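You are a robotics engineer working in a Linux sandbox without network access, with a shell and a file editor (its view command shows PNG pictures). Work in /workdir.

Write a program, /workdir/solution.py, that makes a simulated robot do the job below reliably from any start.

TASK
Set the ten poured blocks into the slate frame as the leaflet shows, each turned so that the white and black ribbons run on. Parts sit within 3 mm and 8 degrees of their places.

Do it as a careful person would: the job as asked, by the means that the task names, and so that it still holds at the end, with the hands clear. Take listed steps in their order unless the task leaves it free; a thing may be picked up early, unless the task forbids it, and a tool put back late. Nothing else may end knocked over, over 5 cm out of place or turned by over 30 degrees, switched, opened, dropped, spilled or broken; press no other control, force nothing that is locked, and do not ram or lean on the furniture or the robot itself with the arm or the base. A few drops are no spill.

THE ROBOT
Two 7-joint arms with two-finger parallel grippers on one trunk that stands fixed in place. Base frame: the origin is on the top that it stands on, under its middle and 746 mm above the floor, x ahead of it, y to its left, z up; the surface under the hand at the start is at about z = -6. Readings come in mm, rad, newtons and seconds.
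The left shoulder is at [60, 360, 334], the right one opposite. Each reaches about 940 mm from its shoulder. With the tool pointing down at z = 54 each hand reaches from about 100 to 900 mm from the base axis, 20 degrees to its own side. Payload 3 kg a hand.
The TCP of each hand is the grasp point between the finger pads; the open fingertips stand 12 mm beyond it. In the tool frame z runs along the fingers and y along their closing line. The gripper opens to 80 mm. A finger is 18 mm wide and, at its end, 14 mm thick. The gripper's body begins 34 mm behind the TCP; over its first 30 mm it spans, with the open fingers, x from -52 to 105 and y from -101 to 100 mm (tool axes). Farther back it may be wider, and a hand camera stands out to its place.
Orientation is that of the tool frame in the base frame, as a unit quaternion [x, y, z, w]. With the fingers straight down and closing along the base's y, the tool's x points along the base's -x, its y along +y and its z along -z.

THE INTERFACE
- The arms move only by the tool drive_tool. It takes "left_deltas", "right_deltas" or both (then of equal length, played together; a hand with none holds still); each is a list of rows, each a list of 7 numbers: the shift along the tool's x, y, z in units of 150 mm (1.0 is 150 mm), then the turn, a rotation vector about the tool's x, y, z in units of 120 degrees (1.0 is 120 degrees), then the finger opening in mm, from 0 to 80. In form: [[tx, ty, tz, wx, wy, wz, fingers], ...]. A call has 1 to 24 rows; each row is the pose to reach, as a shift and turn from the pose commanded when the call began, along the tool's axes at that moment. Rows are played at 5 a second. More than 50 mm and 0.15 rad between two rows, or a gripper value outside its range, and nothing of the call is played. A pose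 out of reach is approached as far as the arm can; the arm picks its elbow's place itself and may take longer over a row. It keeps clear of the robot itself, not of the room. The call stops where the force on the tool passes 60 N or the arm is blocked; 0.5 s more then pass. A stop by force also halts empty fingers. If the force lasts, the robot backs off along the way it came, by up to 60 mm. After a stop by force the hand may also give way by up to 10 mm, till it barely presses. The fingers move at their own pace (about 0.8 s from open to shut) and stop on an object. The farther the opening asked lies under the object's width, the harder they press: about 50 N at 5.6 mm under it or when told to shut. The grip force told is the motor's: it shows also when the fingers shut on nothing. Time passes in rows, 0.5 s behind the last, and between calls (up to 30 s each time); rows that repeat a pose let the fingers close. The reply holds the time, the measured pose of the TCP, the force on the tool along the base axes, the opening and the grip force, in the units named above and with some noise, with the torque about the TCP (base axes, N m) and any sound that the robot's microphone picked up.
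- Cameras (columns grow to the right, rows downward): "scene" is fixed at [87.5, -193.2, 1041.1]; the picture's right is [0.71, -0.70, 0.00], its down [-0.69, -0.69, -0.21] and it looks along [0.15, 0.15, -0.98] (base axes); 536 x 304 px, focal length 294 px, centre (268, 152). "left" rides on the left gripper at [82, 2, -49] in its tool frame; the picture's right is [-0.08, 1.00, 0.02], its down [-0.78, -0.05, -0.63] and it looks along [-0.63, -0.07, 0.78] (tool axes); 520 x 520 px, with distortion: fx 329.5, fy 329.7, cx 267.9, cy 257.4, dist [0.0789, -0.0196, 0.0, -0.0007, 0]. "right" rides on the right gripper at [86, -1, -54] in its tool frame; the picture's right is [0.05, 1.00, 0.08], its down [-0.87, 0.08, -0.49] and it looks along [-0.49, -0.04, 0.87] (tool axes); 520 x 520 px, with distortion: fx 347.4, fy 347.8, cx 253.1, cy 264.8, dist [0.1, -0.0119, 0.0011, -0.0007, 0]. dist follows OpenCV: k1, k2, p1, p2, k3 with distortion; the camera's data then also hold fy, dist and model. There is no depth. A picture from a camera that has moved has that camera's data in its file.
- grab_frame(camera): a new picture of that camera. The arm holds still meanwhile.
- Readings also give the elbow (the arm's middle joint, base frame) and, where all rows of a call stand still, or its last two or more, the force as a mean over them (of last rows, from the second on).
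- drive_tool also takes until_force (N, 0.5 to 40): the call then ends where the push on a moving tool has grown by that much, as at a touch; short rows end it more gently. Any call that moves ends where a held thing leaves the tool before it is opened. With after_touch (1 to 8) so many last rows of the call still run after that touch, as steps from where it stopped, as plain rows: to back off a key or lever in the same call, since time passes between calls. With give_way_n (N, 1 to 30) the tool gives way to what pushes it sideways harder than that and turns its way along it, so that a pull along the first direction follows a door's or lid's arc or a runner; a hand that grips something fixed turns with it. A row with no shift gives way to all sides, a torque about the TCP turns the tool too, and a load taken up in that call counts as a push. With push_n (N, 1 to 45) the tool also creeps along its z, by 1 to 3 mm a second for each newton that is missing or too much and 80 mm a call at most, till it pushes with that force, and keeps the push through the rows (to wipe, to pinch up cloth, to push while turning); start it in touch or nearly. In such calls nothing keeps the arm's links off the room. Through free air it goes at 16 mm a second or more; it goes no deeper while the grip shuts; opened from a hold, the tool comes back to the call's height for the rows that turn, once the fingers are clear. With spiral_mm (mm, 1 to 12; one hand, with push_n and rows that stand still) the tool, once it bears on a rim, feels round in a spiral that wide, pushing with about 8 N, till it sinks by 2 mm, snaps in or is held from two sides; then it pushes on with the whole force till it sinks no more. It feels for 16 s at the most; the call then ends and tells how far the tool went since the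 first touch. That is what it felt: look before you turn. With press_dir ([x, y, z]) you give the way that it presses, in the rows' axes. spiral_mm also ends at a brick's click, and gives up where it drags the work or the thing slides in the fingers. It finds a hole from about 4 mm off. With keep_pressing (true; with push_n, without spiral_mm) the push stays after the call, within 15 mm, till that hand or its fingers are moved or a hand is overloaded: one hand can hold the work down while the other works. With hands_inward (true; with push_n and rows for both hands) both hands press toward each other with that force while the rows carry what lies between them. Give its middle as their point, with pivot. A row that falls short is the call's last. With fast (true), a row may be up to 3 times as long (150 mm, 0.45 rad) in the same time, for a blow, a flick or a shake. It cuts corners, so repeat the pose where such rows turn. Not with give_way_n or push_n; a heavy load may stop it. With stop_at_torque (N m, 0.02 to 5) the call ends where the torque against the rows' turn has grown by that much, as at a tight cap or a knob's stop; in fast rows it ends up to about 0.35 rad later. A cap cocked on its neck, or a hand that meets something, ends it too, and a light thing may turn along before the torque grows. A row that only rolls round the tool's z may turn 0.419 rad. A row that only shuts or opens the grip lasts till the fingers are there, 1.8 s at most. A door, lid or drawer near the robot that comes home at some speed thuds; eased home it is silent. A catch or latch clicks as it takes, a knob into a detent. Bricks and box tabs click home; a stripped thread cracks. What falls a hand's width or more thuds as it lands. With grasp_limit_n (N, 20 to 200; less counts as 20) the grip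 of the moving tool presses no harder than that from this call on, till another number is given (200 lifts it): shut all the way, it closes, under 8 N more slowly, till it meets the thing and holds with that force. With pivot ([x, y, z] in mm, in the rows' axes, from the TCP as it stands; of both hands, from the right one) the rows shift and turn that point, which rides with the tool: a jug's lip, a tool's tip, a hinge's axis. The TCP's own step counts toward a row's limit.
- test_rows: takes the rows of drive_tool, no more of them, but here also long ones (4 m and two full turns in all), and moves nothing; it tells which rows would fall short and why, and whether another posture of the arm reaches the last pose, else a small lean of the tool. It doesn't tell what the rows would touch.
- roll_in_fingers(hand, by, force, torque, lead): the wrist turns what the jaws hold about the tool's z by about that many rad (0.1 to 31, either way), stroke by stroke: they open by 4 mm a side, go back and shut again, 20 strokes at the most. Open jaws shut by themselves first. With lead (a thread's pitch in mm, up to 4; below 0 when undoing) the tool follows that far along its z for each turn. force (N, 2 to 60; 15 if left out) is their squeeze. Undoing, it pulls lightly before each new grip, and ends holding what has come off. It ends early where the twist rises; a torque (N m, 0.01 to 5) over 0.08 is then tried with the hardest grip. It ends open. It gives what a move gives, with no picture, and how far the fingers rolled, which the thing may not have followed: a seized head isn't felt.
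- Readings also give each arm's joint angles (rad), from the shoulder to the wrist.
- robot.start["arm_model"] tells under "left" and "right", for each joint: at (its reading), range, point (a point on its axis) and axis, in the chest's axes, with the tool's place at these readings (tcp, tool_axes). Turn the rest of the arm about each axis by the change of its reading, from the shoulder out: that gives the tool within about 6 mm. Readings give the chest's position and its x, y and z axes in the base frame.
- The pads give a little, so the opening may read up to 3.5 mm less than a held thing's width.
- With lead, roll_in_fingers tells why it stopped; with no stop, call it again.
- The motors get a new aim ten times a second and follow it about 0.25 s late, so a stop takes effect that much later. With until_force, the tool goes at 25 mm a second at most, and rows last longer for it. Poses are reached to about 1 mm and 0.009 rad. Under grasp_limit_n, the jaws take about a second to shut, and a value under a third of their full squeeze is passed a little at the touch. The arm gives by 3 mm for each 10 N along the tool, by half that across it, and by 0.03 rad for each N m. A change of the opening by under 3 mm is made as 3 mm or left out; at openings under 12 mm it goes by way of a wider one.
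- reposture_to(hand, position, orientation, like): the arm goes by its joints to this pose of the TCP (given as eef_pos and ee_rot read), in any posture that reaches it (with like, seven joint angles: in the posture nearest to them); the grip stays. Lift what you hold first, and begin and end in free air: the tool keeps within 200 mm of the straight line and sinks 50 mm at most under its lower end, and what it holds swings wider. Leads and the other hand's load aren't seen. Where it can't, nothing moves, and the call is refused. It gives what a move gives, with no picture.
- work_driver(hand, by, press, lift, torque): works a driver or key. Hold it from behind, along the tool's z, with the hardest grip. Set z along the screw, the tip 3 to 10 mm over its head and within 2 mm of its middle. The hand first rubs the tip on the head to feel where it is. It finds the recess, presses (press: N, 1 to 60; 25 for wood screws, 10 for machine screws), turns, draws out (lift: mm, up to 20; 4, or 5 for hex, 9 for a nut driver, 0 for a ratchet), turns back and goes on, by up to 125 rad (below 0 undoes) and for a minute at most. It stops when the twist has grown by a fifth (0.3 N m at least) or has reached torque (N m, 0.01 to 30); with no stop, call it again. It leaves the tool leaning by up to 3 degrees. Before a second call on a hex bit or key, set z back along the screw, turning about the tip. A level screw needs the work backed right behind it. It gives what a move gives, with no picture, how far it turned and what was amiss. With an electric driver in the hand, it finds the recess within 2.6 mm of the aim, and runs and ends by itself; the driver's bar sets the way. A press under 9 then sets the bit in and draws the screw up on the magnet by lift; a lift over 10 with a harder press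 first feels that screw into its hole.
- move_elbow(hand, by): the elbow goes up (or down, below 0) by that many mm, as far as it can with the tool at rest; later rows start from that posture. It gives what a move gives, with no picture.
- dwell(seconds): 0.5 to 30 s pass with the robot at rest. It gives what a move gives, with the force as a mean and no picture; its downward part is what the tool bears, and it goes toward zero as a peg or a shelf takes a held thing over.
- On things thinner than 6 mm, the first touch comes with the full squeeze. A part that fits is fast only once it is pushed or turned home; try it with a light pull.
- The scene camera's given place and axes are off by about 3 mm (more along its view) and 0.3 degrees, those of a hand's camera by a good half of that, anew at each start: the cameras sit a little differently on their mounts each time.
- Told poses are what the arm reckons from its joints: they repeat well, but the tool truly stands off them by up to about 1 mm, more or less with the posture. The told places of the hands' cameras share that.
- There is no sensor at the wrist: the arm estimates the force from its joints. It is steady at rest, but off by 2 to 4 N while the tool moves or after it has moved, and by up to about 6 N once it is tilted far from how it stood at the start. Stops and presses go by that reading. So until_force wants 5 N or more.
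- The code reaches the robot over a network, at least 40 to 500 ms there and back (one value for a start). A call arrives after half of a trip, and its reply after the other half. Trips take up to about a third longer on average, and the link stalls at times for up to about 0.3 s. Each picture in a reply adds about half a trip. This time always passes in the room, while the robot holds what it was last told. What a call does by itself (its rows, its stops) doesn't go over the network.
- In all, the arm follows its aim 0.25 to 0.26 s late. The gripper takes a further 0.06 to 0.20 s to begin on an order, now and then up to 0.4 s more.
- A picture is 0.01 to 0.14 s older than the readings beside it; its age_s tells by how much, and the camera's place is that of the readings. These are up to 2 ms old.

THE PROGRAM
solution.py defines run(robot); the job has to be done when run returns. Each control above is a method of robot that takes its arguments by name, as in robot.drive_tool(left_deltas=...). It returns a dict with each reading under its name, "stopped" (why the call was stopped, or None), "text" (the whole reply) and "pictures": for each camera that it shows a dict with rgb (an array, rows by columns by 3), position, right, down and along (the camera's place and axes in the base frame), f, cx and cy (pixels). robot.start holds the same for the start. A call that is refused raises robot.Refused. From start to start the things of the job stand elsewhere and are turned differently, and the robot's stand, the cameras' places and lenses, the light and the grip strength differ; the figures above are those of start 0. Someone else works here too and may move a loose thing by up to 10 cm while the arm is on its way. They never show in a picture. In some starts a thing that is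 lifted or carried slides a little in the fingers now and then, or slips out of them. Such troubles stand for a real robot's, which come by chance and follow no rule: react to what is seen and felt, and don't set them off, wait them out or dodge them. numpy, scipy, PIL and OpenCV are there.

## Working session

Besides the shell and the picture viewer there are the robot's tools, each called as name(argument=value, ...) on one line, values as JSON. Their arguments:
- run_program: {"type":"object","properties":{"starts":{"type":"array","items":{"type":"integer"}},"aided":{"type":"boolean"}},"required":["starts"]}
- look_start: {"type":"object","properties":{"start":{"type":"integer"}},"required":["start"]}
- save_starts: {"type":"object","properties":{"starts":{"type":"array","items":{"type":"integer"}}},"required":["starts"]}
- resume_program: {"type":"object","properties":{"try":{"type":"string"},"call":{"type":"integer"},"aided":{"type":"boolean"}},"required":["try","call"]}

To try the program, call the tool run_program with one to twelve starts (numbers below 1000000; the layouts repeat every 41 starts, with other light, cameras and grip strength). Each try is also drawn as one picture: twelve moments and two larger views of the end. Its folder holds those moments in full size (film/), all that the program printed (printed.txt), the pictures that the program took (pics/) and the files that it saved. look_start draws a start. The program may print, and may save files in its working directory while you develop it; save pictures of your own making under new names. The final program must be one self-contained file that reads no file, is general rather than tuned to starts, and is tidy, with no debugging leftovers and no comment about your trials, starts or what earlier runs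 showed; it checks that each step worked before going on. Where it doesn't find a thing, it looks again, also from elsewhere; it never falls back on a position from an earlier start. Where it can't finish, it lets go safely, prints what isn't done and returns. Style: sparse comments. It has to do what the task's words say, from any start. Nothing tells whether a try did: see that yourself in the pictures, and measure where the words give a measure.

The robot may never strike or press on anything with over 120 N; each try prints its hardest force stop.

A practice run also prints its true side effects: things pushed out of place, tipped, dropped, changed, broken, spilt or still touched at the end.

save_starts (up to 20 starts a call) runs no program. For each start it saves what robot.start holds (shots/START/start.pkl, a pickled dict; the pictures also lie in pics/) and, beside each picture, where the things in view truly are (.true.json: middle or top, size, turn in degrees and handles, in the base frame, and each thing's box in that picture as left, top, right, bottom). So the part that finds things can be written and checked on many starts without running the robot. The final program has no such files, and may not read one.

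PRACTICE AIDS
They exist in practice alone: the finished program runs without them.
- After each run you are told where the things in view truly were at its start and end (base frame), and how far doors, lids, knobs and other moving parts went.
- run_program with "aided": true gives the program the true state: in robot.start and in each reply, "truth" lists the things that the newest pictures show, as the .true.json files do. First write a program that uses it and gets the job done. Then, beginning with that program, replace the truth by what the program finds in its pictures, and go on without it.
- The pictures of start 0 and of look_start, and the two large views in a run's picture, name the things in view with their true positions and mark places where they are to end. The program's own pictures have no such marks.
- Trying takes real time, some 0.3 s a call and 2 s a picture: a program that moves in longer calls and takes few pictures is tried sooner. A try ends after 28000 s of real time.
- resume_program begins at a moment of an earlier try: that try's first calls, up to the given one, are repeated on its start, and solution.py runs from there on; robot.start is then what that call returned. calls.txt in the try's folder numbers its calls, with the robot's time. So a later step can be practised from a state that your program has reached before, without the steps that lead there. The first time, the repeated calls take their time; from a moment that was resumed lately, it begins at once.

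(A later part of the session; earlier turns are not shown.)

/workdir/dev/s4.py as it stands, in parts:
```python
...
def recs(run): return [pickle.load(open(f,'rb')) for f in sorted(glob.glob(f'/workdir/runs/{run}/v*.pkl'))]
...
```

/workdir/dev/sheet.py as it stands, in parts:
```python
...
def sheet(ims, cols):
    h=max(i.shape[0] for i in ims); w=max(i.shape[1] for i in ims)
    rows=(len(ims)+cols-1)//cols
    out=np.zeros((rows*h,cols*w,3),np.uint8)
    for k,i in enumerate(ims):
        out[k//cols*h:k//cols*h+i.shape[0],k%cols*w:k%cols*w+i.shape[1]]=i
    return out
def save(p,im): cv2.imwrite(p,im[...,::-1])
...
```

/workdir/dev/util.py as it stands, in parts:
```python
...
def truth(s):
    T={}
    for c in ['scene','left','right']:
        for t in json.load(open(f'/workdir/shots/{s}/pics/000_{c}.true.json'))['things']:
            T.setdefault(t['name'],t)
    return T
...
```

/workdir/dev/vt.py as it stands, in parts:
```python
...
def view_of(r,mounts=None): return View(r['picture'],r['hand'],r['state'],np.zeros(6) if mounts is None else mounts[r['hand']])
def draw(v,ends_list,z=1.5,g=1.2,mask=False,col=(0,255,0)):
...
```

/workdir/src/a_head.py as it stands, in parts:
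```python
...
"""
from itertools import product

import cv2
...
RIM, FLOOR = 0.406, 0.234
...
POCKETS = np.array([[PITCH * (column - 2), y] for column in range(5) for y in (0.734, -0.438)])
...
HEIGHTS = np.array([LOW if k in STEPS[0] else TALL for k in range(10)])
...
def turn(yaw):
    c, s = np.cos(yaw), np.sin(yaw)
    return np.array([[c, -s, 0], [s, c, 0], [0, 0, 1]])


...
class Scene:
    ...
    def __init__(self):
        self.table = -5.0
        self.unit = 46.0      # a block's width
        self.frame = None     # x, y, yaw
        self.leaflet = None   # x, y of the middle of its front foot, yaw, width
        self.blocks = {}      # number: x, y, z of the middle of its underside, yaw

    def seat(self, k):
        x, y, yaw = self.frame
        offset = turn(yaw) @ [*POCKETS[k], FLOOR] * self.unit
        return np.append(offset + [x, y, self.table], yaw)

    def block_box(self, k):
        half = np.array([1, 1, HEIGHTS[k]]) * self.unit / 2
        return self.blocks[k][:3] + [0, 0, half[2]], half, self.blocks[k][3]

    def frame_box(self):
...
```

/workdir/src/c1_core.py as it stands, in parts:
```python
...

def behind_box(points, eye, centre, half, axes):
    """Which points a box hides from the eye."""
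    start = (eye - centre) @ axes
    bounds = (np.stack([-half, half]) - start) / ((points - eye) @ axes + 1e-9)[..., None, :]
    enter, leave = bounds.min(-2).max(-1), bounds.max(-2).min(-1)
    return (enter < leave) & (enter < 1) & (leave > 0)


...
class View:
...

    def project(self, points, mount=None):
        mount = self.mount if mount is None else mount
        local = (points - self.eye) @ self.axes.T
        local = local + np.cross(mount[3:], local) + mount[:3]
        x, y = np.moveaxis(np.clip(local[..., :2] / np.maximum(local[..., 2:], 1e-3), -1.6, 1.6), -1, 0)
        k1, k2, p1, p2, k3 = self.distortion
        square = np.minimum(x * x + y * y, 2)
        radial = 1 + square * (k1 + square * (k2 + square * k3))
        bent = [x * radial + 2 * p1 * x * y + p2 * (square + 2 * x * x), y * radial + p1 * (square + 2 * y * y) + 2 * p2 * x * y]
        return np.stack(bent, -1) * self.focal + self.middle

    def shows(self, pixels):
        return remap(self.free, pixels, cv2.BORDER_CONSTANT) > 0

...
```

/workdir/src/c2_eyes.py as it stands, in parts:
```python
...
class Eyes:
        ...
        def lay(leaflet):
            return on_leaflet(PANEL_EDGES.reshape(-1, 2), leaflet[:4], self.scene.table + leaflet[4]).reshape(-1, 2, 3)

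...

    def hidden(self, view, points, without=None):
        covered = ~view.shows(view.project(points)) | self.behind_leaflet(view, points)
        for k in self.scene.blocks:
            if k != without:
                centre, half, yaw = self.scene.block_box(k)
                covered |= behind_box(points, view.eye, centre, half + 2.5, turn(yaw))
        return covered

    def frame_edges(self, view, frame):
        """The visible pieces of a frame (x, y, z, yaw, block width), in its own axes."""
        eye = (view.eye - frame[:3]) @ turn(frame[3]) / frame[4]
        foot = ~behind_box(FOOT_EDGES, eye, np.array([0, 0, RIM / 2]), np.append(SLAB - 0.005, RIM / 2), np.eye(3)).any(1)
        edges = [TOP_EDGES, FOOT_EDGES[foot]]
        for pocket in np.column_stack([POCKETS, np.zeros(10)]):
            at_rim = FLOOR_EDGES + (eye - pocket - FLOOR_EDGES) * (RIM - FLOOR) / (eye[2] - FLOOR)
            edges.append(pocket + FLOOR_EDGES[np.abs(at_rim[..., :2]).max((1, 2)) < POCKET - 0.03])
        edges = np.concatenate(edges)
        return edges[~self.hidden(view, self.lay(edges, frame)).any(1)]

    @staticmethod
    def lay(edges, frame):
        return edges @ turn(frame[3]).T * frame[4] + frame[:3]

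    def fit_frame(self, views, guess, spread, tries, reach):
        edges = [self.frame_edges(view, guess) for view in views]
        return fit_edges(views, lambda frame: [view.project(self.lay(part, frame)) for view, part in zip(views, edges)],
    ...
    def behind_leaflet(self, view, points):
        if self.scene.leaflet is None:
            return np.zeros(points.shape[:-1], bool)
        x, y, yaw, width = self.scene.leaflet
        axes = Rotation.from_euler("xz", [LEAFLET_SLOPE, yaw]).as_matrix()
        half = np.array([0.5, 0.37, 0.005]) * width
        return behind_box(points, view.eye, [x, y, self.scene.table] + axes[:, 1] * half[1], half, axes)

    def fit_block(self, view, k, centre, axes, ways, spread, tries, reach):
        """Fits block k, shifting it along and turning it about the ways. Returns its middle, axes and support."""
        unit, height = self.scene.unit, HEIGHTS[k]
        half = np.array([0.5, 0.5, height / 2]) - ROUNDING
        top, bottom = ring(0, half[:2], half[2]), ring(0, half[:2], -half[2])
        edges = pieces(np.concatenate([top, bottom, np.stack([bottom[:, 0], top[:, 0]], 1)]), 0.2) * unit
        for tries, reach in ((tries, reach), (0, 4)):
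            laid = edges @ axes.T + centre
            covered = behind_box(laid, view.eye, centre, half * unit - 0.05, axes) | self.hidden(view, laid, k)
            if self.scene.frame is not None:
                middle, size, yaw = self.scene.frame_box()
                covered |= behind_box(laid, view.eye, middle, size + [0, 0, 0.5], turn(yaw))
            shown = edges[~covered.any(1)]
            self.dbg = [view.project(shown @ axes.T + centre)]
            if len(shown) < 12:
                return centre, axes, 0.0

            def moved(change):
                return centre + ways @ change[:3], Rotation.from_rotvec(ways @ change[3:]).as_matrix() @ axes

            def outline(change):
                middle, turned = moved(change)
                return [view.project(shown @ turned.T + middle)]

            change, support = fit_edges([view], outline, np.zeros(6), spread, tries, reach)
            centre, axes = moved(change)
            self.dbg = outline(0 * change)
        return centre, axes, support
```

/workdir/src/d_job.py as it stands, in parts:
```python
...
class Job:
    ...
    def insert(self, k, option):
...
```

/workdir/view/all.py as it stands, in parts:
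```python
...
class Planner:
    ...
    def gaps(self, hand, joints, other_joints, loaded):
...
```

```bash
cd /workdir && cat dev/vt.py dev/t5.py dev/t6.py dev/s4.py dev/aided_eyes.py dev/plan2.py dev/util.py; ls runs; ls runs/010*
```

```text
import sys,glob,time; sys.path.insert(0,'/workdir/dev')
from util import load, truth, sheet, save
from s4 import recs
import os
_src=''.join(open('/workdir/src/'+f).read() for f in ('a_head.py','b_motion.py','c1_core.py','c2_eyes.py') if os.path.exists('/workdir/src/'+f))
exec(compile(_src,'all','exec'))
open('/workdir/view/all.py','w').write(_src)
np.set_printoptions(suppress=True,precision=2,linewidth=170)
COL=['purple','blue','green','yellow','red']
def tname(k): return ('low ' if k in STEPS[0] else 'tall ')+COL[k//2]+' block'
def view_of(r,mounts=None): return View(r['picture'],r['hand'],r['state'],np.zeros(6) if mounts is None else mounts[r['hand']])
def draw(v,ends_list,z=1.5,g=1.2,mask=False,col=(0,255,0)):
    im=np.clip(v.rgb*g,0,255).astype(np.uint8)
    if mask: im[v.free==0]=im[v.free==0]//2+np.uint8([100,0,0])
    im=cv2.resize(im,None,fx=z,fy=z,interpolation=cv2.INTER_CUBIC)
    for ends in ends_list:
        for a,b in ends:
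            a,b=a+(b-a)*.2,b+(a-b)*.2
            cv2.line(im,tuple(np.int32(((a+.5)*z-.5)*16)),tuple(np.int32(((b+.5)*z-.5)*16)),col,1,cv2.LINE_AA,4)
    return im[::-1,::-1]
from vt import *
def setup(run,verbose=True):
    R=recs(run); L=R[0]['truth']['leaflet']; a=np.radians(L['yaw']); w=L['size'][0]; F=R[0]['truth']['slate frame']; tz=(sum(F['foot_top_z'])-RIM*F['size'][0]/6.218)/2
    o=np.r_[np.array(L['centre'][:2])-turn(a)[:2,1]*(L['size'][1]/2+.012*w),a,w]
    E=Eyes(None,Scene()); V=[view_of(r,E.mounts) for r in R];  t0=time.time(); S=E.scene
    pr=print if verbose else lambda *a:0
    fe=lambda: S.frame is not None and np.r_[S.frame[:2]-F['centre'][:2],wrap(S.frame[2]-np.radians(F['yaw'])),S.table-tz,S.unit-F['size'][0]/6.218]
    E.find_leaflet(V[:2]); t1=time.time()
    pr(run,'leaflet %.1fs'%(t1-t0),E.scene.leaflet is not None and E.scene.leaflet-o,np.array([f[1] for f in E.dbg]))
    E.find_frame(V[:4])
    pr('     frame %.1fs'%(time.time()-t1),fe(),np.array([f[1] for f in E.dbg]))
    C=V[:4]+[v for v,r in zip(V,R) if r['by'][1]=='calibrate']
    t1=time.time(); ok=E.calibrate(C); pr('     calib %.1fs'%(time.time()-t1),len(C),ok,E.dbg,'\n      calib',fe(),E.mounts['left']*[1,1,1,1e3,1e3,1e3],E.mounts['right']*[1,1,1,1e3,1e3,1e3])
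    ok=E.read_leaflet(V[4]); pr('     read',ok,'%.2f'%E.dbg,S.leaflet-o)
    return R,V,E
if __name__=='__main__':
  for run in sys.argv[1:] or ('007_start0','010_start1','010_start6','010_start33','010_start34'):
    R,V,E=setup(run); t1=time.time()
    al=[(*f,i) for i,v in enumerate(V[:9]) if i!=4 for f in E.sightings(v,list(range(10)),(-100,-560),(900,720))]
    line=''
    for k in range(10):
        t=R[3]['truth'][tname(k)]; good=[];bad=[]
        for f in al:
            if f[1]==k:
                (good if np.linalg.norm(np.array(f[2:4])-t['centre'][:2])<10 and abs(wrap(f[5]-np.radians(t['yaw'])))<.3 else bad).append(f[0])
        line+=' %d:%.2f(%d)/%.2f'%(k,max(good,default=0),sum(g>.7 for g in good),max(bad,default=0))
    print('     %.1fs'%(time.time()-t1),line)
from t5 import *
def tplace(t,S):
    return np.r_[t['centre'][:2],S.table+(FLOOR*S.unit if t['foot_top_z'][0]>S.table+5 else 0),np.radians(t['yaw'])]
SHOW=eval(os.environ.get('SHOW','[]'))
rng=np.random.default_rng(1); A=[];B=[];C=[]; ims=[]
for run in sys.argv[1:] or ('007_start0','010_start1','010_start6','010_start33'):
    R,V,E=setup(run,False); S=E.scene
    for i,(r,v) in enumerate(zip(R,V)):
        k=r['k']
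        if r['by'][0] not in('pick','insert'): continue
        S.blocks={j:tplace(r['truth'][tname(j)],S) for j in range(10)}
        t=r['truth'][tname(k)]; tc=np.array(t['centre']); ty=np.radians(t['yaw']); F=r['truth']['slate frame']
        S.frame=np.r_[F['centre'][:2],np.radians(F['yaw'])]
        if r['by'][0]=='pick':
            t0=time.time(); f=E.sightings(v,list(range(10)),tc[:2]-70,tc[:2]+70)
            if not f or f[0][1]!=k or f[0][0]<.85: print(run,i,k,'ident',[(round(float(x[0]),2),x[1]) for x in f[:3]])
            f=[x for x in f if x[1]==k]
            if not f: continue
            f=f[0]; c=np.r_[f[2:4],f[4]+HEIGHTS[k]*S.unit/2]
            c,ax,s=E.fit_block(v,k,c,turn(f[5]),np.eye(3),np.array([2,2,1,.003,.003,.07]),1500,14)
            d=(c-tc)@v.tool; A.append([*d,wrap(np.arctan2(ax[1,0],ax[0,0])-ty),s,f[0],time.time()-t0,HEIGHTS[k]])
            if (run[-2:],i) in SHOW: ims.append(draw(v,E.dbg,1,1.5))
            if s<.5 or abs(d).max()>2: print(run,i,k,'pick',np.array(A[-1]))
        elif r['state'][r['hand']+'_finger_force']>5:
            c=tc+v.tool@(rng.normal(0,1,3)*[3,0.3,3]); ax=Rotation.from_rotvec(v.tool[:,1]*rng.normal(0,.07)).as_matrix()@turn(ty)
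            del S.blocks[k]
            c,ax,s=E.fit_block(v,k,c,ax,v.tool,np.array([3.5,1,3.5,.01,.09,.015]),8000,36)
            S.blocks[k]=np.r_[c-[0,0,HEIGHTS[k]*S.unit/2],np.arctan2(ax[1,0],ax[0,0])]
            g=E.frame_guess(); n=len(E.frame_edges(v,g))
            fr,s2=E.fit_frame([v],g+np.r_[rng.normal(0,1,2),0,0,0],np.array([2,2,.8,.012,0]),1500,12)
            seat=E.lay(np.r_[POCKETS[k],FLOOR],fr); tseat=E.lay(np.r_[POCKETS[k],FLOOR],np.r_[F['centre'][:2],(sum(F['foot_top_z'])-RIM*S.unit)/2,fr[3],F['size'][0]/6.218])
            d=(c-tc)@v.tool; d2=(seat-tseat)@v.tool; rot=Rotation.from_matrix(ax@turn(ty).T).as_rotvec()@v.tool
            B.append([*d,*rot*57.3,s,*d2,wrap(fr[3]-g[3])*57.3,s2,n,*(d-d2),HEIGHTS[k]])
            if (run[-2:],i) in SHOW: ims.append(draw(v,E.dbg+[v.project(E.lay(E.frame_edges(v,fr),fr))],1,1.5))
            if s<.55 or s2<.55 or abs(d-d2)[:2].max()>1.5: print(run,i,k,'hold',np.array(B[-1]),t['tilt'])
A=np.array(A);B=np.array(B)
print('pick dx dy dz dyaw support ncc time\n',A.mean(0),'\n',A.std(0),'\n',A.min(0))
print('hold d(3) rot(3) s | seat(3) yaw s n | rel(3)\n',B.mean(0),'\n',B.std(0),'\n',B.min(0))
for h in (LOW,TALL): print(B[B[:,-1]==h].mean(0))
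if ims: save('/workdir/view/t.png',sheet(ims,3))
import sys,glob; sys.path.insert(0,'/workdir/dev')
from sheet import *
def recs(run): return [pickle.load(open(f,'rb')) for f in sorted(glob.glob(f'/workdir/runs/{run}/v*.pkl'))]
if __name__=='__main__':
    R=recs(sys.argv[1])
    if len(sys.argv)==2:
        print(' '.join(f"{i}:{r['hand'][0]}:{r['by'][0][:6]}/{r['by'][1][:5]}{'' if r['k'] is None else r['k']}" for i,r in enumerate(R[:70])))
    else:
        cols=int(sys.argv[2]); sc=float(sys.argv[3])
        save('/workdir/view/t.png',sheet([cv2.resize(R[int(i)]['picture']['rgb'][::-1,::-1],None,fx=sc,fy=sc,interpolation=cv2.INTER_AREA) for i in sys.argv[4:]],cols))

import pickle
COL = ['purple', 'blue', 'green', 'yellow', 'red']
def tname(k): return ('low ' if k in STEPS[0] else 'tall ') + COL[k // 2] + ' block'

class Eyes:
    def __init__(self, robot, scene):
        self.robot, self.scene, self.mounts, self.n = robot, scene, {}, 0
        self.truth = {t['name']: t for t in robot.start['truth']}
        for hand in HANDS:
            c = robot.start['pictures'][hand]; back = Rotation.from_quat(robot.start[hand + '_ee_rot']).inv()
            aim = back.apply(c['along'] - 0.12 * c['down'])
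            self.mounts[hand] = back.apply(c['position'] - robot.start[hand + '_eef_pos']), aim / np.linalg.norm(aim)
    def take(self, hand, state):
        import sys
        r = self.robot.grab_frame(camera=hand)
        seen = {t['name']: t for t in r['truth']}
        self.truth.update(seen)
        rec = dict(hand=hand, picture=r['pictures'][hand], state={k: v for k, v in state.items() if k not in ('pictures', 'text')}, seen=seen, truth=dict(self.truth), by=[sys._getframe(i).f_code.co_name for i in (2, 3)], k=sys._getframe(2).f_locals.get('k'), option=sys._getframe(2).f_locals.get('option') and vars(sys._getframe(2).f_locals['option'].grip))
        pickle.dump(rec, open('v%03d.pkl' % self.n, 'wb')); self.n += 1
        return rec
    def place(self, k):
        t = self.truth[tname(k)]
        return np.r_[t['centre'][:2], max(self.scene.table, t['foot_top_z'][0]) if t['foot_top_z'][0] > self.scene.table + 2 else self.scene.table, np.radians(t['yaw'])]
    def find_leaflet(self, views):
        L = self.truth['leaflet']; a = np.radians(L['yaw'])
        self.scene.leaflet = np.r_[np.array(L['centre'][:2]) - turn(a)[:2, 1] * L['size'][1] / 2, a, L['size'][0]]
        return True
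    def panel_centre(self):
        x, y, yaw, w = self.scene.leaflet
        return np.array([x, y, self.scene.table]) + turn(yaw) @ [0.2375, 0.158 * np.cos(LEAFLET_SLOPE), 0.158 * np.sin(LEAFLET_SLOPE)] * w
    def read_leaflet(self, view, views): return True
    def calibrate(self, hand, views, first): return True
    def survey(self, views, seated):
        F = self.truth['slate frame']; S = self.scene
        S.unit = F['size'][0] / 6.218; S.table = (sum(F['foot_top_z']) - RIM * S.unit) / 2; S.frame = np.r_[F['centre'][:2], np.radians(F['yaw'])]
        for k in range(10):
            if tname(k) in self.truth: S.blocks[k] = self.place(k)
        return len(S.blocks) == 10
    def locate_block(self, view, k):
        self.survey([], None)
        return self.truth[tname(k)]['tilt'] < 5
    def seated_pose(self, view, k, grip, pose):
        self.survey([], None)
        b, seat = self.truth[tname(k)], self.scene.seat(k)
        if b['foot_top_z'][0] < self.scene.table + 25: return None
        d = seat - self.place(k); d[3] = wrap(d[3])
        print('   in hand', np.round(d, 2), b['tilt'], np.round(grip.pose(self.scene, k, seat) - pose, 2))
        return np.r_[pose[:3] + d[:3], pose[3] + d[3], pose[4]]
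    def is_seated(self, view, k):
        d = self.scene.seat(k) - self.place(k); d[3] = wrap(d[3]); print('   seated', np.round(d, 2))
        return abs(d[:3]).max() < 3
import sys,time; sys.path.insert(0,'/workdir/dev')
from util import *
import plan_test
exec(open('/workdir/src/a_head.py').read()+open('/workdir/src/b_motion.py').read()+'\nclass Eyes:\n  def __init__(s,*a): pass\n'+open('/workdir/src/d_job.py').read())
class R: pass
def job_of(s):
    r=R(); r.start=load(s); J=Job(r); S0=plan_test.scene_of(truth(s)); vars(J.scene).update(vars(S0)); S=J.scene; m=J.mover
    for h in HANDS:
        arm=m.arms[h]
        q=[q for o in (0.35,0,-0.4,-0.8,-1.1) if J.planner.is_roomy(h,q:=np.r_[o*np.sign(arm.base[1]),PARKED])][0]
        t,a,_,_=arm.forward(q[None]); m.state[h+'_joint angles']=q; m.state[h+'_eef_pos']=t[0]; m.state[h+'_ee_rot']=Rotation.from_matrix(a[0]).as_quat()
    x,y,yaw,width=S.leaflet
    J.on_table=[[0,0],*(p[:2] for p in S.blocks.values()),*([x,y]+side*width*turn(yaw)[:2,0] for side in (-.5,.5))]
    return J
if __name__=='__main__':
  for s in map(int,sys.argv[1:]):
    J=job_of(s); S=J.scene; t0=time.time(); out=f'{s}:'
    for k in STEPS[0]+STEPS[1]:
        if k not in S.blocks: continue
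        o=J.direct(k)
        if o: out+=f' {k}:{o[0].cost:.0f}'+(f'/{o[0].grip.lean}' if o[0].grip.lean else '')
        else:
            o=next(J.relays(k),None)
            out+=f' {k}:R{o.cost:.0f}({o.hand[0]},{o.grip.lean},{o.grip.shift})' if o else f' {k}:NONE'
        S.blocks[k]=S.seat(k)
    print(out,'%.0fs'%(time.time()-t0),flush=True)
import pickle, json, numpy as np, cv2
from sheet import *
def proj(c, P):
    P=np.asarray(P,float); d=P-c['position']
    z=d@c['along']; x=(d@c['right'])/z; y=(d@c['down'])/z
    if 'dist' in c:
        k1,k2,p1,p2,k3=c['dist']; r2=np.minimum(x*x+y*y,3); f=1+k1*r2+k2*r2**2+k3*r2**3
        x,y=x*f+2*p1*x*y+p2*(r2+2*x*x),y*f+p1*(r2+2*y*y)+2*p2*x*y
    u=np.stack([x*c['f']+c['cx'],y*c.get('fy',c['f'])+c['cy']],-1)
    u[z<1]=-1e4
    return u
def rect(c,o,ex,ey,w,h):
    j,i=np.meshgrid(np.arange(w),np.arange(h))
    P=np.asarray(o)+j[...,None]*np.asarray(ex)+i[...,None]*np.asarray(ey)
    u=proj(c,P).astype(np.float32)
    return cv2.remap(c['rgb'],u[...,0],u[...,1],cv2.INTER_CUBIC)
def truth(s):
    T={}
    for c in ['scene','left','right']:
        for t in json.load(open(f'/workdir/shots/{s}/pics/000_{c}.true.json'))['things']:
            T.setdefault(t['name'],t)
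    return T
def leaf(c,L,W=400):
    a=np.radians(L['yaw']); ex=np.array([np.cos(a),np.sin(a),0]); ey=np.array([-np.sin(a),np.cos(a),0])
    w,d,h=L['size']; C=np.array(L['centre'])
    bl=C-ex*w/2-ey*d/2-[0,0,h/2-2]; up=ey*(d-3)+[0,0,h-2]
    H=int(W*np.linalg.norm(up)/w)
    return rect(c,bl+up,ex*w/W,-up/H,W,H)
002_start1
004_start0
005_start0
006_start0
007_start0
008_start0
009_start0
010_start1
010_start33
010_start34
010_start6
011_start1
011_start34
012_start0
runs/010_start1:
calls.txt
film
film.png
pics
printed.txt
solution.py
v000.pkl
v001.pkl
v002.pkl
v003.pkl
v004.pkl
v005.pkl
v006.pkl
v007.pkl
v008.pkl
v009.pkl
v010.pkl
v011.pkl
v012.pkl
v013.pkl
v014.pkl
v015.pkl
v016.pkl
v017.pkl
v018.pkl
v019.pkl
v020.pkl
v021.pkl
v022.pkl
v023.pkl
v024.pkl
v025.pkl
v026.pkl
v027.pkl
v028.pkl
v029.pkl
v030.pkl
v031.pkl
v032.pkl
v033.pkl
v034.pkl
v035.pkl
v036.pkl
v037.pkl
v038.pkl
v039.pkl
v040.pkl
v041.pkl
v042.pkl
v043.pkl
v044.pkl
v045.pkl
v046.pkl
v047.pkl
v048.pkl
v049.pkl
v050.pkl
v051.pkl
v052.pkl
v053.pkl
v054.pkl
v055.pkl
v056.pkl
v057.pkl
v058.pkl
v059.pkl
v060.pkl
v061.pkl
v062.pkl
v063.pkl
v064.pkl
v065.pkl
v066.pkl
v067.pkl
v068.pkl
v069.pkl
v070.pkl
v071.pkl
v072.pkl
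v073.pkl
v074.pkl
v075.pkl
v076.pkl
v077.pkl
v078.pkl
v079.pkl
v080.pkl
v081.pkl
v082.pkl
v083.pkl
v084.pkl
v085.pkl
v086.pkl
v087.pkl
v088.pkl
v089.pkl
v090.pkl
v091.pkl
v092.pkl
v093.pkl
v094.pkl
v095.pkl
v096.pkl

runs/010_start33:
calls.txt
film
film.png
pics
printed.txt
solution.py
v000.pkl
v001.pkl
v002.pkl
v003.pkl
v004.pkl
v005.pkl
v006.pkl
v007.pkl
v008.pkl
v009.pkl
v010.pkl
v011.pkl
v012.pkl
v013.pkl
v014.pkl
v015.pkl
v016.pkl
v017.pkl
v018.pkl
v019.pkl
v020.pkl
v021.pkl
v022.pkl
v023.pkl
v024.pkl
v025.pkl
v026.pkl
v027.pkl
v028.pkl
v029.pkl
v030.pkl
v031.pkl
v032.pkl
v033.pkl
v034.pkl
v035.pkl
v036.pkl
v037.pkl
v038.pkl
v039.pkl
v040.pkl
v041.pkl
v042.pkl
v043.pkl
v044.pkl
v045.pkl
v046.pkl
v047.pkl
v048.pkl

runs/010_start34:
calls.txt
film
film.png
pics
printed.txt
solution.py
v000.pkl
v001.pkl
v002.pkl
v003.pkl
v004.pkl
v005.pkl
v006.pkl
v007.pkl
v008.pkl
v009.pkl
v010.pkl
v011.pkl
v012.pkl
v013.pkl
v014.pkl
v015.pkl
v016.pkl
v017.pkl
v018.pkl
v019.pkl
v020.pkl
v021.pkl
v022.pkl
v023.pkl
v024.pkl
v025.pkl
v026.pkl
v027.pkl
v028.pkl
v029.pkl
v030.pkl
v031.pkl
v032.pkl
v033.pkl
v034.pkl
v035.pkl
v036.pkl
v037.pkl
v038.pkl
v039.pkl
v040.pkl
v041.pkl
v042.pkl
v043.pkl
v044.pkl
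v045.pkl
v046.pkl
v047.pkl
v048.pkl
v049.pkl
v050.pkl
v051.pkl
v052.pkl
v053.pkl
v054.pkl
v055.pkl
v056.pkl
v057.pkl
v058.pkl
v059.pkl
v060.pkl
v061.pkl
v062.pkl
v063.pkl
v064.pkl
v065.pkl
v066.pkl
v067.pkl
v068.pkl
v069.pkl
v070.pkl
v071.pkl
v072.pkl
v073.pkl
v074.pkl
v075.pkl
v076.pkl
v077.pkl
v078.pkl
v079.pkl
v080.pkl
v081.pkl
v082.pkl
v083.pkl
v084.pkl
v085.pkl
v086.pkl
v087.pkl
v088.pkl
v089.pkl
v090.pkl
v091.pkl
v092.pkl
v093.pkl
v094.pkl
v095.pkl
v096.pkl
v097.pkl
v098.pkl
v099.pkl
v100.pkl
v101.pkl
v102.pkl
v103.pkl
v104.pkl

runs/010_start6:
calls.txt
film
film.png
pics
printed.txt
solution.py
v000.pkl
v001.pkl
v002.pkl
v003.pkl
v004.pkl
v005.pkl
v006.pkl
v007.pkl
v008.pkl
v009.pkl
v010.pkl
v011.pkl
v012.pkl
v013.pkl
v014.pkl
v015.pkl
v016.pkl
v017.pkl
v018.pkl
v019.pkl
v020.pkl
v021.pkl
v022.pkl
v023.pkl
v024.pkl
v025.pkl
v026.pkl
v027.pkl
v028.pkl
v029.pkl
v030.pkl
v031.pkl
v032.pkl
v033.pkl
v034.pkl
v035.pkl
v036.pkl
v037.pkl
v038.pkl
v039.pkl
v040.pkl
v041.pkl
v042.pkl
v043.pkl
v044.pkl
v045.pkl
v046.pkl
```

View /workdir/start0/pics/000_scene.png

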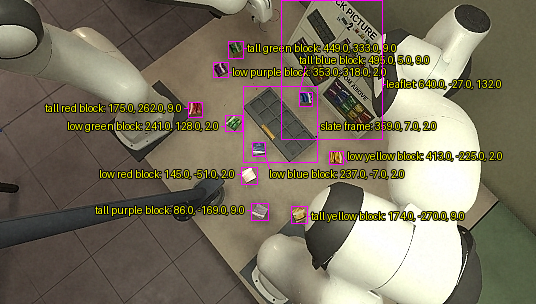

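```bash
cd /workdir && python dev/s4.py 010_start6 && python dev/s4.py 010_start33 && python dev/s4.py 007_start0 && cat dev/sheet.py && cd dev && time python t6.py
```

```text
0:l:find_l/run 1:r:find_l/run 2:l:overvi/run 3:r:overvi/run 4:r:look_a/read_ 5:l:look_a/calib 6:l:look_a/calib 7:l:look_a/calib 8:l:look_a/calib 9:l:pick/advan8 10:l:insert/advan8 11:l:insert/advan8 12:l:pick/advan7 13:l:insert/advan7 14:l:insert/advan7 15:l:pick/advan4 16:l:insert/advan4 17:l:insert/advan4 18:r:look_a/calib 19:r:look_a/calib 20:r:look_a/calib 21:r:look_a/calib 22:r:pick/advan3 23:l:pick/advan3 24:l:insert/advan3 25:l:insert/advan3 26:l:pick/advan0 27:l:insert/advan0 28:l:insert/advan0 29:l:pick/advan9 30:l:insert/advan9 31:l:insert/advan9 32:l:pick/advan6 33:l:insert/advan6 34:l:insert/advan6 35:r:pick/advan5 36:r:insert/advan5 37:r:insert/advan5 38:r:pick/advan2 39:r:insert/advan2 40:r:insert/advan2 41:r:pick/advan1 42:l:pick/advan1 43:l:insert/advan1 44:l:insert/advan1 45:l:overvi/run 46:r:overvi/run
0:l:find_l/run 1:r:find_l/run 2:l:overvi/run 3:r:overvi/run 4:r:look_a/read_ 5:l:look_a/calib 6:l:look_a/calib 7:l:look_a/calib 8:l:look_a/calib 9:r:look_a/calib 10:r:look_a/calib 11:r:look_a/calib 12:r:look_a/calib 13:r:pick/advan7 14:r:insert/advan7 15:r:insert/advan7 16:l:pick/advan8 17:l:pick/advan8 18:l:insert/advan8 19:l:insert/advan8 20:l:overvi/recov 21:r:overvi/recov 22:l:pick/advan4 23:l:pick/advan4 24:l:insert/advan4 25:l:insert/advan4 26:r:pick/advan3 27:r:insert/advan3 28:r:insert/advan3 29:l:pick/advan0 30:l:insert/advan0 31:l:insert/advan0 32:r:pick/advan9 33:r:insert/advan9 34:r:insert/advan9 35:l:pick/advan6 36:l:insert/advan6 37:l:insert/advan6 38:l:pick/advan5 39:l:insert/advan5 40:l:insert/advan5 41:r:pick/advan2 42:r:insert/advan2 43:r:insert/advan2 44:l:pick/advan1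 45:l:insert/advan1 46:l:insert/advan1 47:l:overvi/run 48:r:overvi/run
0:l:find_l/run 1:r:find_l/run 2:l:overvi/run 3:r:overvi/run 4:r:look_a/read_ 5:r:look_a/calib 6:r:look_a/calib 7:r:look_a/calib 8:r:look_a/calib 9:r:pick/advan8 10:r:insert/advan8 11:r:insert/advan8 12:r:pick/advan7 13:r:insert/advan7 14:r:insert/advan7 15:r:insert/advan7 16:l:overvi/recov 17:r:overvi/recov 18:r:pick/advan7 19:r:insert/advan7 20:r:insert/advan7 21:r:insert/advan7 22:r:pick/advan4 23:r:insert/advan4 24:r:insert/advan4 25:r:pick/advan3 26:r:insert/advan3 27:r:insert/advan3 28:r:pick/advan0 29:r:insert/advan0 30:r:insert/advan0 31:r:pick/advan9 32:r:pick/advan9 33:l:overvi/recov 34:r:overvi/recov 35:r:pick/advan9 36:r:insert/advan9 37:r:insert/advan9 38:r:insert/advan9
import pickle, numpy as np, cv2, sys
def load(s): return pickle.load(open(f'/workdir/shots/{s}/start.pkl','rb'))
def sheet(ims, cols):
    h=max(i.shape[0] for i in ims); w=max(i.shape[1] for i in ims)
    rows=(len(ims)+cols-1)//cols
    out=np.zeros((rows*h,cols*w,3),np.uint8)
    for k,i in enumerate(ims):
        out[k//cols*h:k//cols*h+i.shape[0],k%cols*w:k%cols*w+i.shape[1]]=i
    return out
def save(p,im): cv2.imwrite(p,im[...,::-1])
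if __name__=='__main__':
    save('/workdir/view/scenes_a.png',sheet([load(s)['pictures']['scene']['rgb'] for s in range(12)],3))
    save('/workdir/view/right_a.png',sheet([load(s)['pictures']['right']['rgb'][::-1,::-1] for s in range(9)],3))
    save('/workdir/view/left_a.png',sheet([load(s)['pictures']['left']['rgb'][::-1,::-1] for s in range(9)],3))
007_start0 9 8 ident [(0.82, 8), (0.75, 0), (0.73, 9)]
007_start0 10 8 hold [ 0.88 -0.37 -1.06 -0.06  1.6  -0.1   0.64 -0.88  0.95  1.68  0.54  0.77 42.    1.76 -1.32 -2.75  0.39] 0
007_start0 18 7 ident [(0.8, 7), (0.69, 6), (0.68, 3)]
007_start0 18 7 pick [-9.12  3.   10.45 -0.05  0.    0.8   0.02  0.39]
010_start1 9 8 ident [(0.83, 8), (0.69, 6), (0.63, 9)]
010_start1 10 8 hold [ 0.16  0.08 -2.95 -0.   -4.44  0.    0.   -0.35  0.67 -0.67 -0.13  0.63 59.    0.51 -0.59 -2.28  0.39] 0
010_start1 17 7 ident [(0.83, 7), (0.66, 8), (0.63, 4)]
010_start1 18 7 hold [ 0.71  0.23 -4.95 -0.    1.02 -0.    0.    0.82  0.06 -0.62 -0.05  0.69 84.   -0.11  0.17 -4.33  0.39] 0
010_start1 20 4 ident [(0.84, 4), (0.69, 0), (0.69, 8)]
010_start1 53 9 ident [(0.85, 9), (0.75, 8), (0.73, 0)]
010_start6 29 9 ident [(0.77, 9), (0.67, 0), (0.65, 6)]
010_start6 42 1 ident [(0.83, 1), (0.73, 0), (0.7, 6)]
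010_start6 43 1 hold [-0.15  0.54  0.32 -0.01  1.11  0.04  0.73 -3.82  0.49  1.08  0.25  0.75 14.    3.66  0.05 -0.76  0.72] 0
010_start33 17 8 ident [(0.79, 8), (0.75, 0), (0.68, 3)]
010_start33 18 8 hold [-5.01  0.25 -1.72 -0.   -4.71  0.    0.    0.38  0.9   0.75 -0.41  0.77 60.   -5.4  -0.65 -2.48  0.39] 0
010_start33 27 3 hold [-0.16 -0.23  0.57 -0.07  0.4   0.11  0.61 -0.58 -1.76  1.14 -0.32  0.79 69.    0.42  1.53 -0.58  0.39] 0
010_start33 38 5 ident [(0.73, 0), (0.69, 8), (0.67, 6)]
010_start33 42 2 hold [-1.4  -0.89  0.14  0.03 -0.72 -0.33  0.77  0.47  0.22  0.56 -0.28  0.78  7.   -1.87 -1.11 -0.42  0.72] 0
pick dx dy dz dyaw support ncc time
 [-0.49  0.3   0.37 -0.    0.66  0.88  0.03  0.54] 
 [1.42 0.73 1.75 0.01 0.11 0.06 0.   0.16] 
 [-9.12 -1.25 -1.66 -0.05  0.    0.62  0.02  0.39]
hold d(3) rot(3) s | seat(3) yaw s n | rel(3)
 [-0.18  0.18 -0.43  0.01  0.42  0.07  0.7  -0.42  0.17  0.83  0.01  0.77 50.66  0.24  0.01 -1.26  0.53] 
 [ 0.97  0.44  1.13  0.21  1.58  0.23  0.22  0.79  0.55  0.73  0.27  0.09 24.16  1.29  0.56  0.81  0.16] 
 [-5.01 -0.9  -4.95 -0.48 -4.71 -0.43  0.   -3.82 -1.76 -0.67 -0.49  0.59  7.   -5.4  -1.32 -4.33  0.39]
[-0.27  0.18 -0.52 -0.01  0.13  0.13  0.64 -0.45  0.15  0.88  0.03  0.73 67.64  0.18  0.03 -1.4   0.39]
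[-0.06  0.17 -0.31  0.05  0.83 -0.02  0.78 -0.37  0.19  0.77 -0.02  0.82 27.31  0.31 -0.02 -1.07  0.72]
real	0m20.448s
user	0m25.536s
sys	0m1.394s
```

```bash
cd /workdir/dev && cat > t7.py <<'EOF'
from vt import *
ims=[]
for run,i in (('010_start6',10),('010_start6',43),('010_start33',18),('010_start33',42),('010_start1',10),('007_start0',10)):
    r=recs(run)[i]; v=view_of(r); ims.append(draw(v,[],1,1.6,mask=True)); print(r['hand'],r['option'],r['state'][r['hand']+'_opening'], (v.eye-v.tcp)@v.tool)
save('/workdir/view/t.png',sheet(ims,3))
EOF
python t7.py
```

```text
left {'side': 3, 'lean': 0, 'shift': 0, 'deep': False} 47.0 [ 85.42   2.06 -52.46]
left {'side': 2, 'lean': 0, 'shift': 0, 'deep': False} 47.0 [ 84.61   1.82 -52.45]
left {'side': 0, 'lean': 0, 'shift': 0, 'deep': False} 45.2 [ 89.64  -3.42 -50.82]
right {'side': 2, 'lean': 0, 'shift': 0, 'deep': False} 45.5 [ 82.26  -2.95 -49.23]
left {'side': 1, 'lean': 0, 'shift': 0, 'deep': False} 43.4 [ 85.39  -1.87 -50.43]
right {'side': 2, 'lean': 0, 'shift': 0, 'deep': False} 41.9 [ 84.62  -1.15 -53.59]
```

View /workdir/view/t.png

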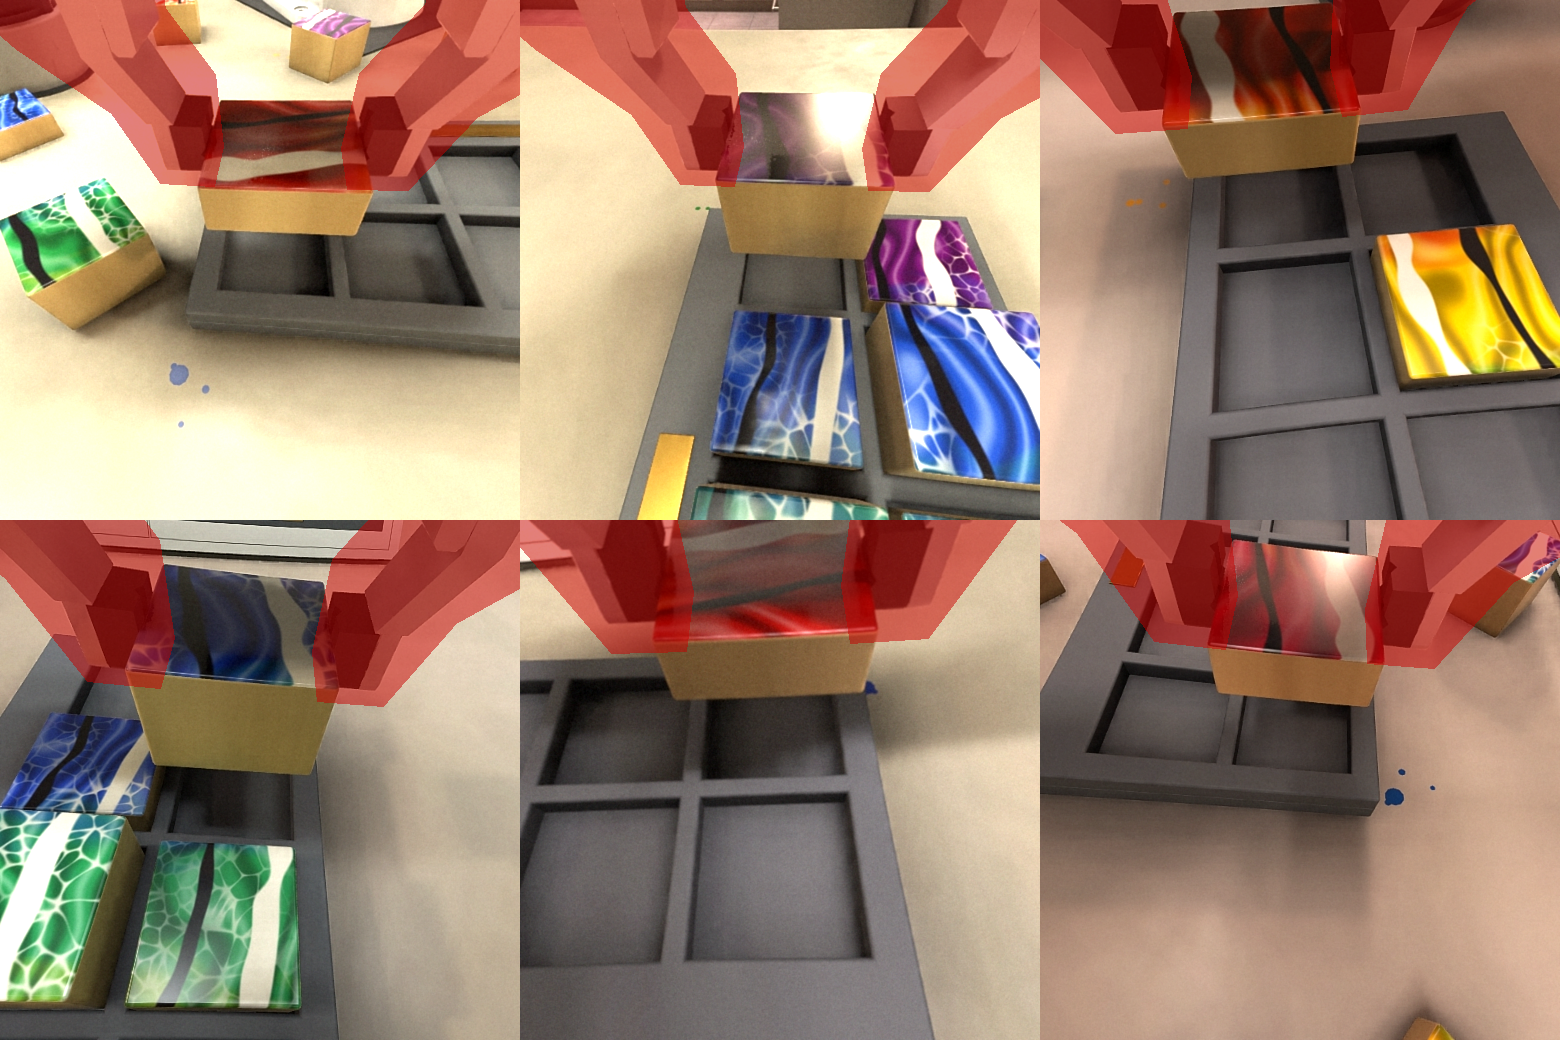

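```bash
cd /workdir && python - <<'EOF'
import re
p='src/a_head.py'; s=open(p).read()
s=s.replace("from itertools import product\n","from copy import copy\nfrom itertools import product\n")
s=s.replace("""        self.blocks = {}      # number: x, y, z of the middle of its underside, yaw
""","""        self.blocks = {}      # number: x, y, z of the middle of its underside, yaw
        self.seated = set()

    def move_frame(self, frame):
        self.frame = frame
        self.blocks.update({k: self.seat(k) for k in self.seated})
""")
s=s.replace("""    def block_box(self, k):
        half = np.array([1, 1, HEIGHTS[k]]) * self.unit / 2
        return self.blocks[k][:3] + [0, 0, half[2]], half, self.blocks[k][3]
""","""    def block_box(self, k, place=None):
        place = self.blocks[k] if place is None else place
        half = np.array([1, 1, HEIGHTS[k]]) * self.unit / 2
        return place[:3] + [0, 0, half[2]], half, place[3]
""")
open(p,'w').write(s)

p='src/c1_core.py'; s=open(p).read()
s=s.replace("""    def project(self, points, mount=None):""","""    def unmasked(self):
        view = copy(self)
        view.free = np.ones_like(self.free)
        return view

    def project(self, points, mount=None):""")
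s=s.replace('''def behind_box(''','''def halves(edges):
    middles = edges.mean(1)
    return np.concatenate([np.stack([edges[:, 0], middles], 1), np.stack([middles, edges[:, 1]], 1)])


def behind_box(''')
open(p,'w').write(s)

p='src/c2_eyes.py'; s=open(p).read()
s=s.replace('''    def hidden(self, view, points, without=None):
        covered = ~view.shows(view.project(points)) | self.behind_leaflet(view, points)
        for k in self.scene.blocks:
            if k != without:
                centre, half, yaw = self.scene.block_box(k)
                covered |= behind_box(points, view.eye, centre, half + 2.5, turn(yaw))
        return covered
''','''    def hidden(self, view, points, without=()):
        covered = ~view.shows(view.project(points)) | self.behind_leaflet(view, points)
        for k in self.scene.blocks.keys() - set(without):
            centre, half, yaw = self.scene.block_box(k)
            covered |= behind_box(points, view.eye, centre, half + 2, turn(yaw))
        return covered
''')
s=s.replace('''        edges = np.concatenate(edges)
        return edges[~self.hidden(view, self.lay(edges, frame)).any(1)]
''','''        edges = np.concatenate(edges)
        if eye[2] < 4.5:
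            edges = halves(edges)
        covered = self.hidden(view, self.lay(edges, frame), self.scene.seated)
        for k in self.scene.seated:
            half = np.array([1, 1, HEIGHTS[k]]) / 2
            covered |= behind_box(edges, eye, np.append(POCKETS[k], FLOOR + half[2]), half + 0.035, np.eye(3))
        return edges[~covered.any(1)]
''')
s=s.replace("self.hidden(view, laid, k)","self.hidden(view, laid, [k])")
open(p,'w').write(s)

p='dev/t6.py'; s=open(p).read()
s=s.replace("E.fit_block(v,k,c,ax,v.tool","E.fit_block(v.unmasked(),k,c,ax,v.tool")
s=s.replace("Eyes(None","Eyes(None")
open(p,'w').write(s)
EOF
cd dev && SHOW="[('t6',43),('33',42),('33',18),('t1',10),('t0',10),('33',27)]" python t6.py | grep -v ident
python - <<'EOF'
import sys; sys.path.insert(0,'/workdir/dev')
from util import *
import glob
mx=0; gaps=[]
for s in range(40):
    T=truth(s); B=[t for n,t in T.items() if 'block' in n]
    mx=max(mx,max(t['tilt'] for t in B))
    P=np.array([t['centre'][:2] for t in B]); D=np.linalg.norm(P[:,None]-P,axis=-1)+1e3*np.eye(len(P)); gaps.append(int(D.min()))
print(mx,gaps)
EOF
```

```text
007_start0 18 7 pick [-9.12  3.   10.45 -0.05  0.    0.8   0.02  0.39]
007_start0 23 4 hold [  1.16   0.09  -0.9    0.06   1.43   0.26   0.52  -0.77   0.09   1.59   0.04   0.83 187.     1.94  -0.    -2.48   0.39] 1
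010_start33 14 7 hold [ -0.83  -0.43   0.21  -0.06  -1.35   0.49   0.53  -1.05  -0.41   0.45  -0.49   0.84 201.     0.22  -0.02  -0.25   0.39] 0
010_start33 18 8 hold [  0.06   0.94  -0.05  -0.22   2.22   0.14   0.53   0.4    0.91   0.75  -0.42   0.81 120.    -0.33   0.03  -0.8    0.39] 0
010_start33 24 4 hold [  0.17   0.55  -0.26  -0.47   1.06  -0.35   0.52   0.17   0.34   0.42  -0.23   0.81 169.     0.     0.21  -0.68   0.39] 1
010_start33 27 3 hold [  0.04  -0.93   0.41  -0.19   0.55  -0.22   0.46  -0.59  -1.76   1.12  -0.32   0.82 153.     0.62   0.83  -0.71   0.39] 0
010_start33 30 0 hold [  0.11   1.08  -0.66  -0.22   1.34  -0.55   0.53  -0.39   0.31   0.63  -0.21   0.75 101.     0.5    0.77  -1.3    0.39] 0
pick dx dy dz dyaw support ncc time
 [-0.49  0.3   0.37 -0.    0.66  0.88  0.03  0.54] 
 [1.42 0.73 1.75 0.01 0.11 0.06 0.01 0.16] 
 [-9.12 -1.25 -1.66 -0.05  0.    0.62  0.02  0.39]
hold d(3) rot(3) s | seat(3) yaw s n | rel(3)
 [ -0.25   0.24  -0.09  -0.03   0.28  -0.06   0.63  -0.35   0.17   0.81   0.02   0.79 114.53   0.1    0.07  -0.9    0.53] 
 [ 0.53  0.53  0.8   0.32  1.2   0.42  0.07  0.57  0.56  0.73  0.27  0.07 48.61  0.66  0.5   0.53  0.16] 
 [-1.26 -1.06 -2.05 -0.73 -3.46 -1.37  0.46 -1.28 -1.76 -0.7  -0.49  0.63 28.   -1.48 -0.83 -2.48  0.39]
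[ -0.29   0.29  -0.07  -0.09   0.18  -0.1    0.62  -0.45   0.16   0.85   0.04   0.76 148.64   0.15   0.13  -0.93   0.39]
[-0.18  0.16 -0.11  0.04  0.42 -0.01  0.65 -0.21  0.17  0.75 -0.01  0.82 67.62  0.03 -0.01 -0.86  0.72]
0 [97, 87, 90, 82, 82, 71, 98, 107, 89, 104, 100, 71, 91, 83, 113, 69, 91, 83, 91, 93, 74, 115, 83, 76, 80, 96, 93, 79, 101, 74, 65, 84, 86, 75, 94, 78, 91, 74, 90, 85]
```

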